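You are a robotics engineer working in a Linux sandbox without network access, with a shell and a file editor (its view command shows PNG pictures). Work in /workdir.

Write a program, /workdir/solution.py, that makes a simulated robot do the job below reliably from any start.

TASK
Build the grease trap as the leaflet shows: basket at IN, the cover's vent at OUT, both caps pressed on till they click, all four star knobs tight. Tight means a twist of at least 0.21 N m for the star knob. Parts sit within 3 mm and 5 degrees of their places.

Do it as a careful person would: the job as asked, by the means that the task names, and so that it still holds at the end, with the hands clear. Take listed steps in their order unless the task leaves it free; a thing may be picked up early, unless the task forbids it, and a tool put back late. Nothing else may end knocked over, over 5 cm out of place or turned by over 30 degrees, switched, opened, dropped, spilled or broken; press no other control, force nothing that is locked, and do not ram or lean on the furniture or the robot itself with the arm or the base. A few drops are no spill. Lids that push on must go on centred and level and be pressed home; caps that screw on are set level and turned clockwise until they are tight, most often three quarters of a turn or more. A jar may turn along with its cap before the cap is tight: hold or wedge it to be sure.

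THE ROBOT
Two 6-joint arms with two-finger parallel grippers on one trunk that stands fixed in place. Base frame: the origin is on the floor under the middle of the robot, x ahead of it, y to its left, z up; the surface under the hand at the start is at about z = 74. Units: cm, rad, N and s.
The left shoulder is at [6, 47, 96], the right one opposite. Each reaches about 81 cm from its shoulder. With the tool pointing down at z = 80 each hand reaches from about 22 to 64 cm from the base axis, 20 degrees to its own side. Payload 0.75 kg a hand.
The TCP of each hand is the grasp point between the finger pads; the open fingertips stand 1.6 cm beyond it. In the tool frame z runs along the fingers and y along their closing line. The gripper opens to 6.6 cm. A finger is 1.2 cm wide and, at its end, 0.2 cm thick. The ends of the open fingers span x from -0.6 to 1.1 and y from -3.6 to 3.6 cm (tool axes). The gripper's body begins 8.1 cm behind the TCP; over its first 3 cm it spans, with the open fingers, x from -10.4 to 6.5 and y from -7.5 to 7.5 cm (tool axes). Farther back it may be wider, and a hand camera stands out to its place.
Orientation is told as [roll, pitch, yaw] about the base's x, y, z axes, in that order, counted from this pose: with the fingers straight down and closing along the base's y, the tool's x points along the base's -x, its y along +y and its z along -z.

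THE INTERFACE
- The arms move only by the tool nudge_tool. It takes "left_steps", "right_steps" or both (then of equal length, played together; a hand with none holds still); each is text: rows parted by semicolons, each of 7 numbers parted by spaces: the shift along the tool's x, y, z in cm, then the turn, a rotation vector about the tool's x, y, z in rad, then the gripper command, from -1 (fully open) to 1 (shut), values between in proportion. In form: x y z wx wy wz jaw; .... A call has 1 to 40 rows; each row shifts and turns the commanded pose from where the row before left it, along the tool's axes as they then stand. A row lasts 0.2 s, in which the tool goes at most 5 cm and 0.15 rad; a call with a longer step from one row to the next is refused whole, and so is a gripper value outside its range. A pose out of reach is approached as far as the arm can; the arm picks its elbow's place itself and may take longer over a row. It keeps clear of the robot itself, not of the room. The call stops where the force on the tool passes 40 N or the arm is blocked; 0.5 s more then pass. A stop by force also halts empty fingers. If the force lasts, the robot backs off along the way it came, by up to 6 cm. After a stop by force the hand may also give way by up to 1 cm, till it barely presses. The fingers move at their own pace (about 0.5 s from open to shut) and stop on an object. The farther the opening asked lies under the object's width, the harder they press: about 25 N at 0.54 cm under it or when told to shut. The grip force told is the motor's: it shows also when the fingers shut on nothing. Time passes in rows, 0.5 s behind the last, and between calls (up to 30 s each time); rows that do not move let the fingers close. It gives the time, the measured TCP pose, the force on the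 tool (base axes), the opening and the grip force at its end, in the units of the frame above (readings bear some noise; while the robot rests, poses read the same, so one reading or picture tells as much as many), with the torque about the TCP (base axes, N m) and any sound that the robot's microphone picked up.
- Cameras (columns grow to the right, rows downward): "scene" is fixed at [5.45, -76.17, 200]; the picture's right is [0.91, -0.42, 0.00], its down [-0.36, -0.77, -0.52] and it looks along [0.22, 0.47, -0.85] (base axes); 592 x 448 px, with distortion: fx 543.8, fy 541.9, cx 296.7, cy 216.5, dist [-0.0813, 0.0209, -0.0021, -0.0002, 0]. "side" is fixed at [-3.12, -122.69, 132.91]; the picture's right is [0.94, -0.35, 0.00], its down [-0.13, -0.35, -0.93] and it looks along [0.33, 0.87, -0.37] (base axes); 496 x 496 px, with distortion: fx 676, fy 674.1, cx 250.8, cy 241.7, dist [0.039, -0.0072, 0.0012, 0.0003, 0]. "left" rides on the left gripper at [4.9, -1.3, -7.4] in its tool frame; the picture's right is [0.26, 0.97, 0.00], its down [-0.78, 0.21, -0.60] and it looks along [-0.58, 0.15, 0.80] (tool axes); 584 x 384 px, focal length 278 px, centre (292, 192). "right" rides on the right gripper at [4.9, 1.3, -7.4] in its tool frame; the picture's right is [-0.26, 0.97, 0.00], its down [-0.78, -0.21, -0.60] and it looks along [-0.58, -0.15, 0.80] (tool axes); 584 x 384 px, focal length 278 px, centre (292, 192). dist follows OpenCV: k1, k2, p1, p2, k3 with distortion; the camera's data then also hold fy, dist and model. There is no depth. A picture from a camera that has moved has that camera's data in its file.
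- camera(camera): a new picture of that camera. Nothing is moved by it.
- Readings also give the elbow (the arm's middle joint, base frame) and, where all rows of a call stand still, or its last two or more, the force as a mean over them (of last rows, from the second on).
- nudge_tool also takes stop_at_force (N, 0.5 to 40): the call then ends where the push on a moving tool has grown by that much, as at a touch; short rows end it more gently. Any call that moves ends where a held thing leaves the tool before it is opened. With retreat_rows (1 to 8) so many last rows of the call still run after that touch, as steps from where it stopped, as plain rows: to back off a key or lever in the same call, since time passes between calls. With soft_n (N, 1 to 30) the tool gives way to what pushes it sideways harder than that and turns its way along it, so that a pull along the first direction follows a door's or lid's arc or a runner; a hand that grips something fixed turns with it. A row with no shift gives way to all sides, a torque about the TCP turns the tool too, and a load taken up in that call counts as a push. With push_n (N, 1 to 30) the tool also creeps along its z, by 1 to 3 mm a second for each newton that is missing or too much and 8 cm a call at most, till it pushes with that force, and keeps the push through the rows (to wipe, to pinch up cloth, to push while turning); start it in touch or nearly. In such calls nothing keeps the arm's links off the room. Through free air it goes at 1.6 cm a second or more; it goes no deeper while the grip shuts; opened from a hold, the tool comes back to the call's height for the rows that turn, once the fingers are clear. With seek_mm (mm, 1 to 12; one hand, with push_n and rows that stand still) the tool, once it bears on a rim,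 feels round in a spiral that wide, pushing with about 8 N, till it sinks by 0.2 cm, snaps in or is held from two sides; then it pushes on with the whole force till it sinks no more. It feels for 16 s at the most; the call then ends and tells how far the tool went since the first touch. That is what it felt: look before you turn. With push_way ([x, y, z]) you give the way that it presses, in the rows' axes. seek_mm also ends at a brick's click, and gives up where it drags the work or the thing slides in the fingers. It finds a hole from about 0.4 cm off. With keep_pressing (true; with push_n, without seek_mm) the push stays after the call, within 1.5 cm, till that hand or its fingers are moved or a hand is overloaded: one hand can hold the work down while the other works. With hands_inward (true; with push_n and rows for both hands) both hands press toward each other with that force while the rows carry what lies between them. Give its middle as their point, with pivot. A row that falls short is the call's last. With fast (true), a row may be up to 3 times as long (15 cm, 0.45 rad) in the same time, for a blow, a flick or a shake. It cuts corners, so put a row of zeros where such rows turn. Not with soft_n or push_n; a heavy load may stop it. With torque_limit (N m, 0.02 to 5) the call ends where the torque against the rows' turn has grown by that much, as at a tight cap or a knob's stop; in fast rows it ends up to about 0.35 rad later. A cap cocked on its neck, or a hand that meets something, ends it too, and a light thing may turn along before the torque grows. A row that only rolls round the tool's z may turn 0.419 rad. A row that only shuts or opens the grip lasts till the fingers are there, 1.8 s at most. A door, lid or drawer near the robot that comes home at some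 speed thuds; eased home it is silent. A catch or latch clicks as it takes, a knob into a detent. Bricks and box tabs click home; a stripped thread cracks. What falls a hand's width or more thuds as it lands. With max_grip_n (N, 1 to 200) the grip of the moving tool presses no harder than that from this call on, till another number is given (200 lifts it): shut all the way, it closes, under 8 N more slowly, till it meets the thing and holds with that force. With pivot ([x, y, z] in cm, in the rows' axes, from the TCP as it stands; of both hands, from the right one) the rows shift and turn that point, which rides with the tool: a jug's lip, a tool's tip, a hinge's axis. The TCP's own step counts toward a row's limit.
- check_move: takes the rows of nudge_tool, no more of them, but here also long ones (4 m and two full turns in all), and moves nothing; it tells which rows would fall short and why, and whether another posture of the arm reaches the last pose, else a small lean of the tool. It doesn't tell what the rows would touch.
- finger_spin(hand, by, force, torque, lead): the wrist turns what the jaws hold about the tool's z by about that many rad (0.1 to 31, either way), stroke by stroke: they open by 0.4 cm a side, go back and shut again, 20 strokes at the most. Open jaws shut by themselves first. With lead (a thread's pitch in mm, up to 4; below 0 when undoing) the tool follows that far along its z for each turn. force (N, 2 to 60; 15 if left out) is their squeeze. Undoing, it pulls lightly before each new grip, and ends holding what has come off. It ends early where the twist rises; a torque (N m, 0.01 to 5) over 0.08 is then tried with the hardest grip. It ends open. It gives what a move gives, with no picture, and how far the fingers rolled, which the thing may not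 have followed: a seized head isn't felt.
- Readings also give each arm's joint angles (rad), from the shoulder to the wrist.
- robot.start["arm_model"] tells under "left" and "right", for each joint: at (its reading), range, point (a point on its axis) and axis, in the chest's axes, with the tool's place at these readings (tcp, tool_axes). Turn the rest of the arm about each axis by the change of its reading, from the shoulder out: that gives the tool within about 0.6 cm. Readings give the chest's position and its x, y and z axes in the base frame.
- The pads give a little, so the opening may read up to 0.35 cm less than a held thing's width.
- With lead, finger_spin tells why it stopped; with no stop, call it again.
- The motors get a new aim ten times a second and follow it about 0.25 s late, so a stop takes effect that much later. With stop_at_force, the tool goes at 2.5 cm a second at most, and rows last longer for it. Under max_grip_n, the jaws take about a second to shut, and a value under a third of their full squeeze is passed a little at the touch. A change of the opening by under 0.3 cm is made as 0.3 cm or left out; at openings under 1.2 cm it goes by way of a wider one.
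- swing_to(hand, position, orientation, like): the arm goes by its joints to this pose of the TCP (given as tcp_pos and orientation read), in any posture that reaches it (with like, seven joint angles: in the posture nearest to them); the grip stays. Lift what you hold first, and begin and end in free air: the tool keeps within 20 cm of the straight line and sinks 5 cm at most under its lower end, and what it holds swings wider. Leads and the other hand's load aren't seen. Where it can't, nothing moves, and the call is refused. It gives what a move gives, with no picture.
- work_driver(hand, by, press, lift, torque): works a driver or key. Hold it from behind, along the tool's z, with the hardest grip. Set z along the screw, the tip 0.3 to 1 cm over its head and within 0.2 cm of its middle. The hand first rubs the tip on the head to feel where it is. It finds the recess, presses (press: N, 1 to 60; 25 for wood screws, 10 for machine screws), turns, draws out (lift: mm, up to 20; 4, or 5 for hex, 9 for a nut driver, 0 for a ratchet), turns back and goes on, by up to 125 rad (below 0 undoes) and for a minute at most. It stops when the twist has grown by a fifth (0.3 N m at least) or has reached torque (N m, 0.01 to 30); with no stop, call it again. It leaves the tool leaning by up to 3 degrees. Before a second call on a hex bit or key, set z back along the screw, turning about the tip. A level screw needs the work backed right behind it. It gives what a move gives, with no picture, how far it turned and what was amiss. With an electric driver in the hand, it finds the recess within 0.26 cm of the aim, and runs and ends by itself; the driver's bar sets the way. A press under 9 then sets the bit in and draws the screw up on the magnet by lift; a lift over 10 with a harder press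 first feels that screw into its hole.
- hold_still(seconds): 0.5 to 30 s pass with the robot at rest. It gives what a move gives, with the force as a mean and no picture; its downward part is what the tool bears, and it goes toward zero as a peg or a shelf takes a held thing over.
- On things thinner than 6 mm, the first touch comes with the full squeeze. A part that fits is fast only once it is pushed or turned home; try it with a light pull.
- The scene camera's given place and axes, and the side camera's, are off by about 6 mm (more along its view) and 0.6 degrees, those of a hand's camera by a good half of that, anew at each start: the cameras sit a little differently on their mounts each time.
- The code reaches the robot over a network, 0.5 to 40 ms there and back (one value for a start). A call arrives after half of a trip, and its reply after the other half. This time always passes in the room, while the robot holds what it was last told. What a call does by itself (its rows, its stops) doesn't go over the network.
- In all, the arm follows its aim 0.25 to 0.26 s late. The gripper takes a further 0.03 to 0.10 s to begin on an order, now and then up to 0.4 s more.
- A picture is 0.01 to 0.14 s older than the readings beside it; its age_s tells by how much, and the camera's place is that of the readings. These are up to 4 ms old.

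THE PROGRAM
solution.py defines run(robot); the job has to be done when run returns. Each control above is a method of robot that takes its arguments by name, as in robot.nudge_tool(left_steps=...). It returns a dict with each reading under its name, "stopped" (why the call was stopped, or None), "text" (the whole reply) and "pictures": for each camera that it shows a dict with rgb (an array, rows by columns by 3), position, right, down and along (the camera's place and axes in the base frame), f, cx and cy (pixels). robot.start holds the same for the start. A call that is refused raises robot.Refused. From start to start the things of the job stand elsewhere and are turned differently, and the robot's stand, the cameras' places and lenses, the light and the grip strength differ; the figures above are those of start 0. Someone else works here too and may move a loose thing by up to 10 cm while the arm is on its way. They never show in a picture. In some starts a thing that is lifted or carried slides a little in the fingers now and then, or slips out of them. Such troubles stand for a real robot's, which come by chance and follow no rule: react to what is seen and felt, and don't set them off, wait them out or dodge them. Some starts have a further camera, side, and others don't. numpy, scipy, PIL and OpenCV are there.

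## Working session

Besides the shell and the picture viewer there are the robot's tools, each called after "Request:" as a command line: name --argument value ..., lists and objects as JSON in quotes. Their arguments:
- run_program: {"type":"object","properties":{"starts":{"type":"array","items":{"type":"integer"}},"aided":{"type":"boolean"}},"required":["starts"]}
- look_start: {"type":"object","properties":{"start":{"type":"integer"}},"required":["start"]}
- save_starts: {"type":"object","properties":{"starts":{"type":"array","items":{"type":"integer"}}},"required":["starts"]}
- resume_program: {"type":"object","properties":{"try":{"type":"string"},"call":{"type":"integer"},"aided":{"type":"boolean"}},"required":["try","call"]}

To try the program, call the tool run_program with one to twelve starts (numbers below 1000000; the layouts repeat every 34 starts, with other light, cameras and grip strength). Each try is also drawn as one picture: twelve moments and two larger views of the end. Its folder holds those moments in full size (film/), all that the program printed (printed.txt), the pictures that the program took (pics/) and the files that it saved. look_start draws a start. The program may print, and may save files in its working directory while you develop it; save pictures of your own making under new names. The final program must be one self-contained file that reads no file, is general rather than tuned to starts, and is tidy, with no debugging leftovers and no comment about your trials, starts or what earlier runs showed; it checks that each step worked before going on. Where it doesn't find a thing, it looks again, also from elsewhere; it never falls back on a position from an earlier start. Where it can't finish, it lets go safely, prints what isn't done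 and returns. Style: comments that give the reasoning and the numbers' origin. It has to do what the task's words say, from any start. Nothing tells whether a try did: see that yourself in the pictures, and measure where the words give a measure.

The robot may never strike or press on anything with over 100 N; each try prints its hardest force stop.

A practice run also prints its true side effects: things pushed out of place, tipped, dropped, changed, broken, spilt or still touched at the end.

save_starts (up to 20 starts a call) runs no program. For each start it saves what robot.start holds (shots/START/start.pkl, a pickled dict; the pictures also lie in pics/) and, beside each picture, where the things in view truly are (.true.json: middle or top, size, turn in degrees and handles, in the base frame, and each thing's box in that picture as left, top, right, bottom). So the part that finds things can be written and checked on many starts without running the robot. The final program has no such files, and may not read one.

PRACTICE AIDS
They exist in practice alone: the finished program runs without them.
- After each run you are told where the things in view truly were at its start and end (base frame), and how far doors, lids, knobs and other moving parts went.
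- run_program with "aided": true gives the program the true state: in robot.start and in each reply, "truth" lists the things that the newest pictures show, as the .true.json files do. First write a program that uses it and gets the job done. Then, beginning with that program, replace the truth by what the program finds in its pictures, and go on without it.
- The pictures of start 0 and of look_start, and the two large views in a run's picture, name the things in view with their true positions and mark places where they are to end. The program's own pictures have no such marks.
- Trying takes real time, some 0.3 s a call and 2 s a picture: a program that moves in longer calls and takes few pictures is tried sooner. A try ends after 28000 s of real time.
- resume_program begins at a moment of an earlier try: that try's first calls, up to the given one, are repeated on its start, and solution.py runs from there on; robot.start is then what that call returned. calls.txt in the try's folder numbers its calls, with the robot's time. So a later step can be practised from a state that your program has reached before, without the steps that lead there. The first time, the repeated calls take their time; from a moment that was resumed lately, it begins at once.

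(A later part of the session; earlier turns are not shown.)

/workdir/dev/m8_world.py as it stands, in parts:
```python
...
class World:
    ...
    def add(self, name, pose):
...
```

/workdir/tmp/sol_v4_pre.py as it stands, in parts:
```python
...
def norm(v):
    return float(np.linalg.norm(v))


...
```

```bash
cd /workdir && cmp solution.py tmp/sol_v5.py && ls runs/063_start283 runs/063_start283/film | head -40 && head -5 runs/063_start283/calls.txt | cut -c1-300 && grep -c . runs/063_start*/printed.txt && cat runs/063_start*/printed.txt | sort | uniq -c; cat tmp/sm.py | head -40
```

```text
runs/063_start283:
calls.txt
film
film.png
pics
printed.txt
solution.py

runs/063_start283/film:
00_0s.png
01_59s.png
02_111s.png
03_221s.png
04_355s.png
05_551s.png
06_765s.png
07_1051s.png
08_1295s.png
09_1603s.png
10_1880s.png
11_2309s.png
1 4.6 s nudge_tool
2 7.6 s nudge_tool
3 7.6 s camera
4 10.4 s nudge_tool
5 15.8 s nudge_tool
runs/063_start283/printed.txt:1
runs/063_start284/printed.txt:1
runs/063_start285/printed.txt:1
runs/063_start286/printed.txt:1
runs/063_start287/printed.txt:1
runs/063_start288/printed.txt:1
runs/063_start289/printed.txt:1
runs/063_start290/printed.txt:1
runs/063_start291/printed.txt:1
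runs/063_start292/printed.txt:1
runs/063_start293/printed.txt:1
runs/063_start294/printed.txt:1
     12 The grease trap is built.
"""Short summary of runs: sm.py prefix"""
import sys,glob,re
for d in sorted(glob.glob(f'/workdir/runs/{sys.argv[1]}*')):
    try: L=open(d+'/out.txt').read().split('\n')
    except FileNotFoundError: continue
    print('#####',d.split('/')[-1]); step=None; n=''
    for l in L:
        m=re.match(r'(\d+) (.*)',l)
        if m: n,t=m.groups()
        else: t=l
        if not l.strip(): continue
        if t.startswith('=== WORK'): step=t.split()[2]
        if not m and not l.startswith('  ') or re.search(r'STOP(?!.*(torque grew|it sank))|SOUND(?!.*snap)|enter False|catches False|NOT INSIDE|confirm False|PRESS|set_down|NO WATCH|DONE|rec .* False|station.* -> \(',t):
            print(f'[{step}] {n}',t.strip()[:int(sys.argv[2]) if len(sys.argv)>2 else 110])
```

View /workdir/runs/063_start283/film.png

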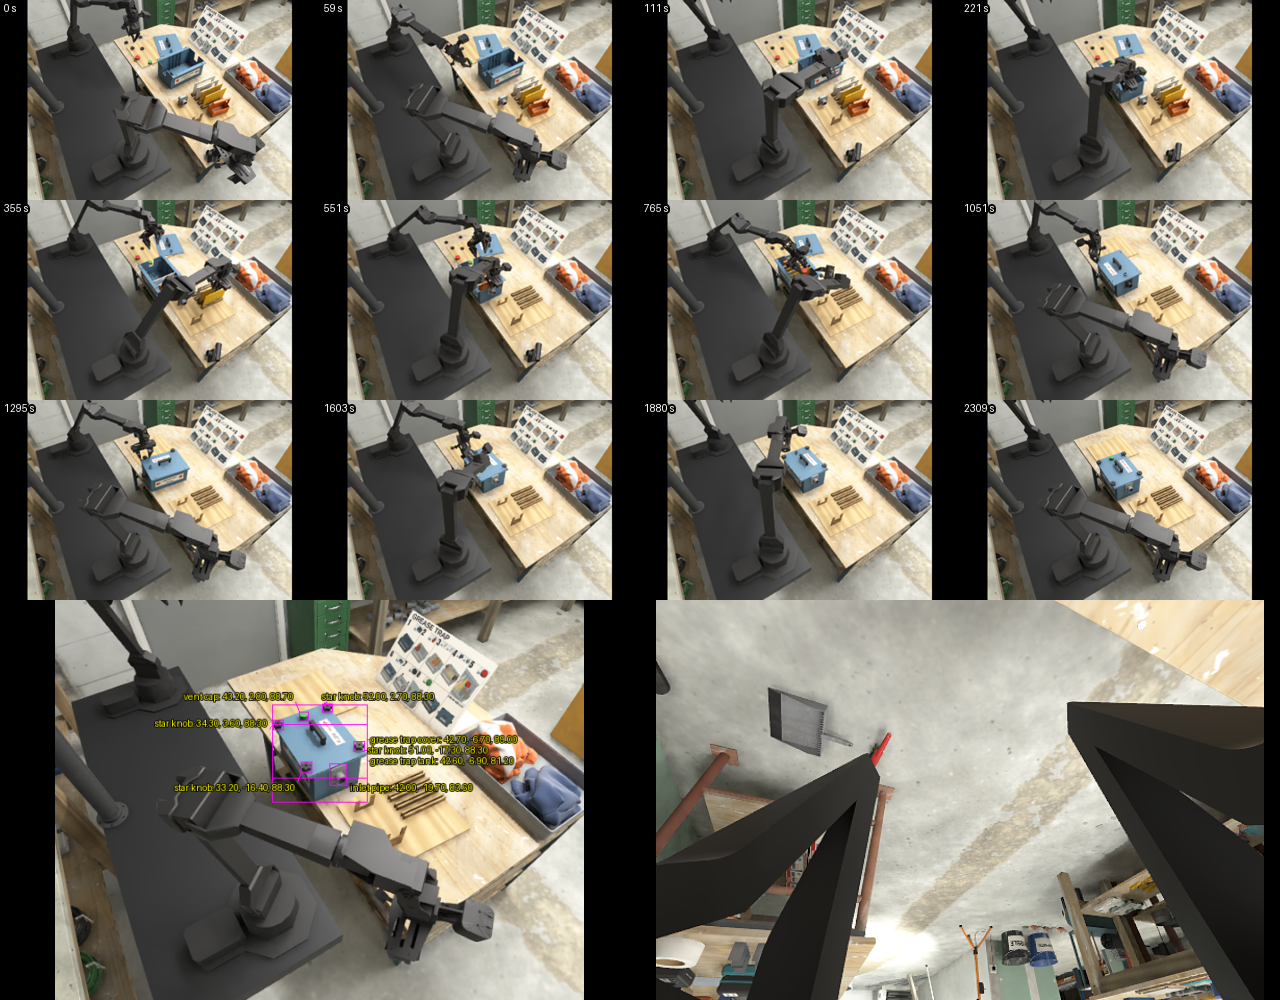

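```bash
cd /workdir && cat > tmp/t139.py <<'EOF'
import numpy as np
# x y z yaw: tank; basket; weir; scum; weir; scum; inlet; tee; cover; red cap; 4 knobs; vent cap
D='''283 42.6 -6.9 81.2 87;42.1 -15.4 80.3 87;42.4 -10.9 80.5 -93;42.8 -2.1 80.5 -93;42.6 -5.0 80.5 -93;42.4 -8.0 80.5 -93;42.0 -19.7 83.6 -93;43.2 4.8 81.2 87;42.7 -6.7 89.0 87;43.1 2.7 85.4 0;51.0 -17.3 88.3 0;34.3 3.6 88.3 0;52.0 2.7 88.3 0;33.2 -16.4 88.3 0;43.2 2.8 88.7 0
284 45.2 -9.1 81.2 97;46.2 -17.7 80.3 97;45.1 -7.3 80.5 97;44.6 -4.4 80.5 97;45.7 -13.1 80.5 97;45.3 -10.2 80.5 97;46.7 -21.9 83.6 -83;43.7 2.5 81.2 98;45.1 -9.1 89.0 98;43.9 0.4 85.4 0;52.7 1.9 88.3 0;55.2 -17.9 88.3 0;35.1 -0.3 88.3 0;37.6 -20.1 88.3 0;43.9 0.4 88.7 0
285 40.5 -6.3 81.2 123;45.3 -13.4 80.3 -57;42.8 -9.7 80.5 123;38.0 -2.3 80.5 -57;39.6 -4.7 80.5 -57;41.1 -7.2 80.5 123;47.6 -17.1 83.6 123;34.2 3.5 81.2 124;40.5 -6.3 89.0 123;35.4 1.8 85.4 0;42.6 6.9 88.3 0;38.5 -19.5 88.3 0;53.4 -9.9 88.3 0;27.6 -2.7 88.3 0;35.2 1.7 88.7 0
286 44.2 -1.3 81.2 136;50.5 -7.2 80.3 -44;47.1 -4.2 80.5 -44;40.8 2.0 80.5 -44;42.8 -0.1 80.5 -44;45.0 -2.1 80.5 -44;53.6 -10.2 83.6 -44;35.8 6.8 81.2 135;44.3 -1.3 89.0 136;37.3 5.3 85.4 0;45.2 -14.7 88.3 0;30.8 -0.8 88.3 0;57.6 -1.8 88.3 0;43.2 12.0 88.3 0;37.4 5.3 88.7 0
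287 48.5 -1.8 81.2 101;50.1 -10.3 80.3 101;48.1 0.0 80.5 101;47.6 2.9 80.5 101;49.2 -5.8 80.5 101;48.6 -2.9 80.5 101;51.1 -14.4 83.6 102;46.2 9.7 81.2 101;48.5 -1.8 89.0 101;46.6 7.6 85.4 0;55.3 9.8 88.3 0;37.8 6.3 88.3 0;59.2 -9.8 88.3 0;41.8 -13.3 88.3 0;46.6 7.6 88.7 0
288 38.9 8.0 81.2 -172;47.4 9.3 80.3 -172;42.8 8.6 80.5 -172;34.3 7.1 80.5 -172;37.2 7.6 80.5 -172;40.0 8.2 80.5 -172;51.6 9.8 83.6 -172;27.4 6.3 81.2 -172;38.9 8.0 89.0 -172;29.5 6.6 85.4 0;47.6 18.2 88.3 0;27.8 15.3 88.3 0;30.3 -2.3 88.3 0;50.1 0.6 88.3 0;29.4 6.6 88.7 0
289 38.7 -6.1 81.2 121;43.2 -13.5 80.3 -59;40.8 -9.6 80.5 121;36.2 -2.1 80.5 121;37.9 -4.5 80.5 121;39.3 -7.0 80.5 121;45.3 -17.2 83.6 121;32.8 4.0 81.2 121;38.8 -6.1 89.0 121;33.9 2.2 85.4 0;51.5 -10.2 88.3 0;26.0 -2.0 88.3 0;36.2 -19.2 88.3 0;41.3 7.0 88.3 0;34.0 2.2 88.7 0
290 39.5 0.4 81.2 128;44.9 -6.2 80.3 -52;42.0 -2.7 80.5 -51;36.5 4.0 80.5 -51;38.3 1.7 80.5 -51;40.2 -0.6 80.5 -52;47.5 -9.7 83.6 -52;32.2 9.5 81.2 129;39.4 0.4 89.0 129;33.6 7.9 85.4 0;40.2 13.8 88.3 0;38.7 -13.0 88.3 0;26.3 2.7 88.3 0;52.7 -1.9 88.3 0;33.4 7.9 88.7 0
291 46.2 -5.7 81.2 110;49.1 -13.9 80.3 110;45.7 -4.0 80.5 -70;44.6 -1.3 80.5 -70;47.6 -9.5 80.5 -71;46.6 -6.8 80.5 -70;50.6 -17.8 83.6 -70;42.3 5.2 81.2 110;46.2 -5.6 89.0 110;43.0 3.3 85.4 0;57.9 -12.2 88.3 0;51.3 6.7 88.3 0;34.5 0.7 88.3 0;41.2 -18.1 88.3 0;43.0 3.4 88.7 0
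292 43.2 -3.9 81.2 133;49.2 -10.2 80.3 133;46.0 -6.9 80.5 133;40.0 -0.5 80.5 133;41.9 -2.6 80.5 133;43.9 -4.7 80.5 133;52.1 -13.3 83.6 133;35.2 4.6 81.2 133;43.3 -3.9 89.0 133;36.7 3.1 85.4 0;56.6 -5.1 88.3 0;43.6 -17.3 88.3 0;29.9 -2.7 88.3 0;42.9 9.5 88.3 0;36.8 3.1 88.7 0
293 42.9 -2.0 81.2 120;47.1 -9.4 80.3 -60;41.9 -0.4 80.5 120;40.6 2.1 80.5 120;44.8 -5.5 80.5 120;43.4 -3.0 80.5 120;49.3 -13.2 83.6 120;37.0 8.1 81.2 120;42.8 -1.9 89.0 120;38.1 6.3 85.4 0;40.1 -15.1 88.3 0;55.6 -6.2 88.3 0;45.6 11.1 88.3 0;30.2 2.3 88.3 0;38.1 6.4 88.7 0
294 38.2 -9.9 81.2 111;41.2 -18.0 80.3 111;39.7 -13.7 80.5 111;36.4 -5.6 80.5 111;37.4 -8.3 80.5 111;38.7 -11.0 80.5 111;42.8 -22.0 83.6 111;34.1 1.0 81.2 111;38.1 -10.0 89.0 111;34.8 -1.0 85.4 0;50.1 -16.1 88.3 0;33.4 -22.5 88.3 0;43.0 2.6 88.3 0;26.3 -3.7 88.3 0;34.8 -1.0 88.7 0'''
W=[(-4,0,80.5),(1.8,0,80.5)]; S=[(-1.1,0,80.5),(4.7,0,80.5)]; K=[(x,y,88.3) for x in(-10,10) for y in(-8.9,8.9)]
seats=[('basket',[(-8.5,0,80.3)],180),('weir',W,180),('scum',S,180),('weir',W,180),('scum',S,180),('inlet',[(-12.85,0,83.6)],180),('tee',[(11.725,0,81.2)],360),('cover',[(0,0,89.0)],360),('red',[(9.6,0,85.4)],0),*[('knob',K,0)]*4,('vent',[(9.6,0,88.7)],0)]
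for l in D.split('\n'):
    s,rest=l.split(' ',1); R=np.array([r.split() for r in rest.split(';')],float); t=R[0]; a=np.radians(t[3]); M=np.array([[np.cos(a),np.sin(a),0],[-np.sin(a),np.cos(a),0],[0,0,1]])
    offs=[]; turns=[]; used=set()
    for r,(n,ss,per) in zip(R[1:],seats):
        p=M@(r[:3]-[t[0],t[1],0]); q=min(ss,key=lambda q:np.linalg.norm(p-q)); used.add((n,q))
        offs.append((round(10*np.linalg.norm(p-q),1),n))
        if per: turns.append(abs((r[3]-t[3]+per/2)%per-per/2))
    print(s,'seats filled',len(used),'worst mm',sorted(offs)[:-3:-1],'worst deg',max(turns))
EOF
python tmp/t139.py | sed 's/np.float64//g'; python - <<'EOF'
import cv2,glob,numpy as np
ims=[]
for d in sorted(glob.glob('/workdir/runs/063_start*')):
    im=cv2.imread(sorted(glob.glob(d+'/film/*.png'))[-1]); h,w=im.shape[:2]
    im=cv2.resize(im[int(.05*h):int(.75*h),int(.25*w):int(.95*w)],(400,300),interpolation=cv2.INTER_CUBIC); cv2.putText(im,d[-3:],(5,20),0,0.7,(0,255,255),2); ims.append(im)
cv2.imwrite('/workdir/tmp/end063.png',np.vstack([np.hstack(ims[k:k+4]) for k in (0,4,8)]))
EOF
```

```text
283 seats filled 14 worst mm [((2.2), 'cover'), ((1.5), 'vent')] worst deg 0.0
284 seats filled 14 worst mm [((1.7), 'basket'), ((1.3), 'vent')] worst deg 1.0
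285 seats filled 14 worst mm [((1.7), 'basket'), ((1.4), 'red')] worst deg 1.0
286 seats filled 14 worst mm [((1.9), 'basket'), ((1.6), 'inlet')] worst deg 1.0
287 seats filled 14 worst mm [((1.6), 'basket'), ((1.5), 'inlet')] worst deg 1.0
288 seats filled 14 worst mm [((2.5), 'scum'), ((1.7), 'weir')] worst deg 0.0
289 seats filled 14 worst mm [((2.5), 'vent'), ((1.7), 'basket')] worst deg 0.0
290 seats filled 14 worst mm [((2.0), 'vent'), ((1.9), 'basket')] worst deg 1.0
291 seats filled 14 worst mm [((2.1), 'basket'), ((1.7), 'knob')] worst deg 1.0
292 seats filled 14 worst mm [((2.2), 'basket'), ((1.5), 'vent')] worst deg 0.0
293 seats filled 14 worst mm [((1.4), 'cover'), ((1.1), 'weir')] worst deg 0.0
294 seats filled 14 worst mm [((1.7), 'weir'), ((1.7), 'basket')] worst deg 0.0
```

View /workdir/tmp/end063.png

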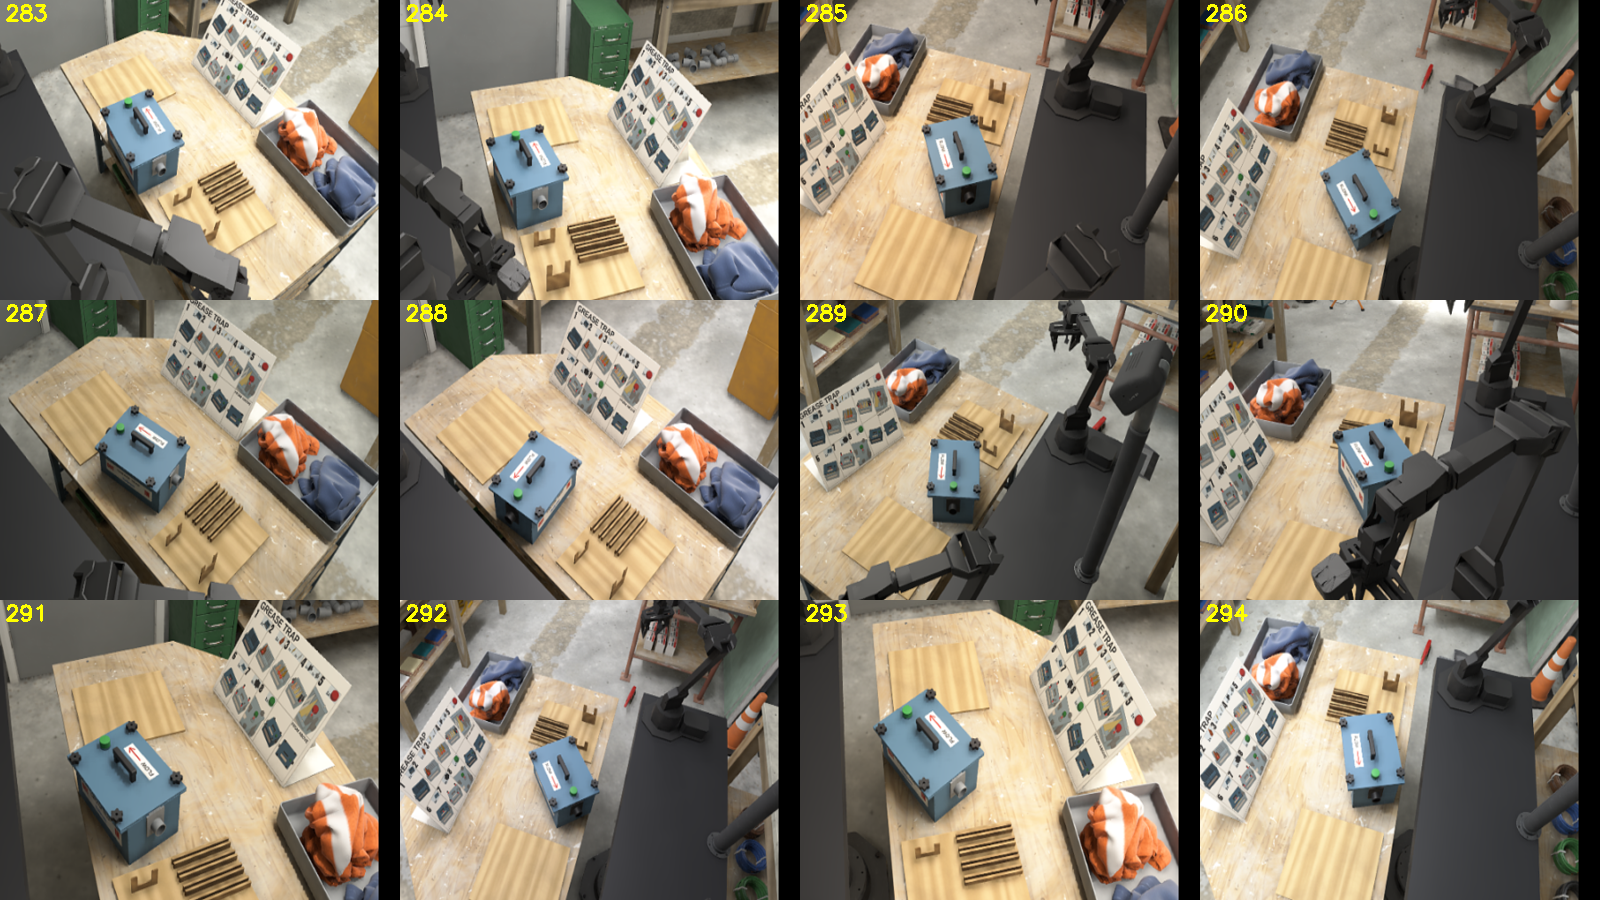

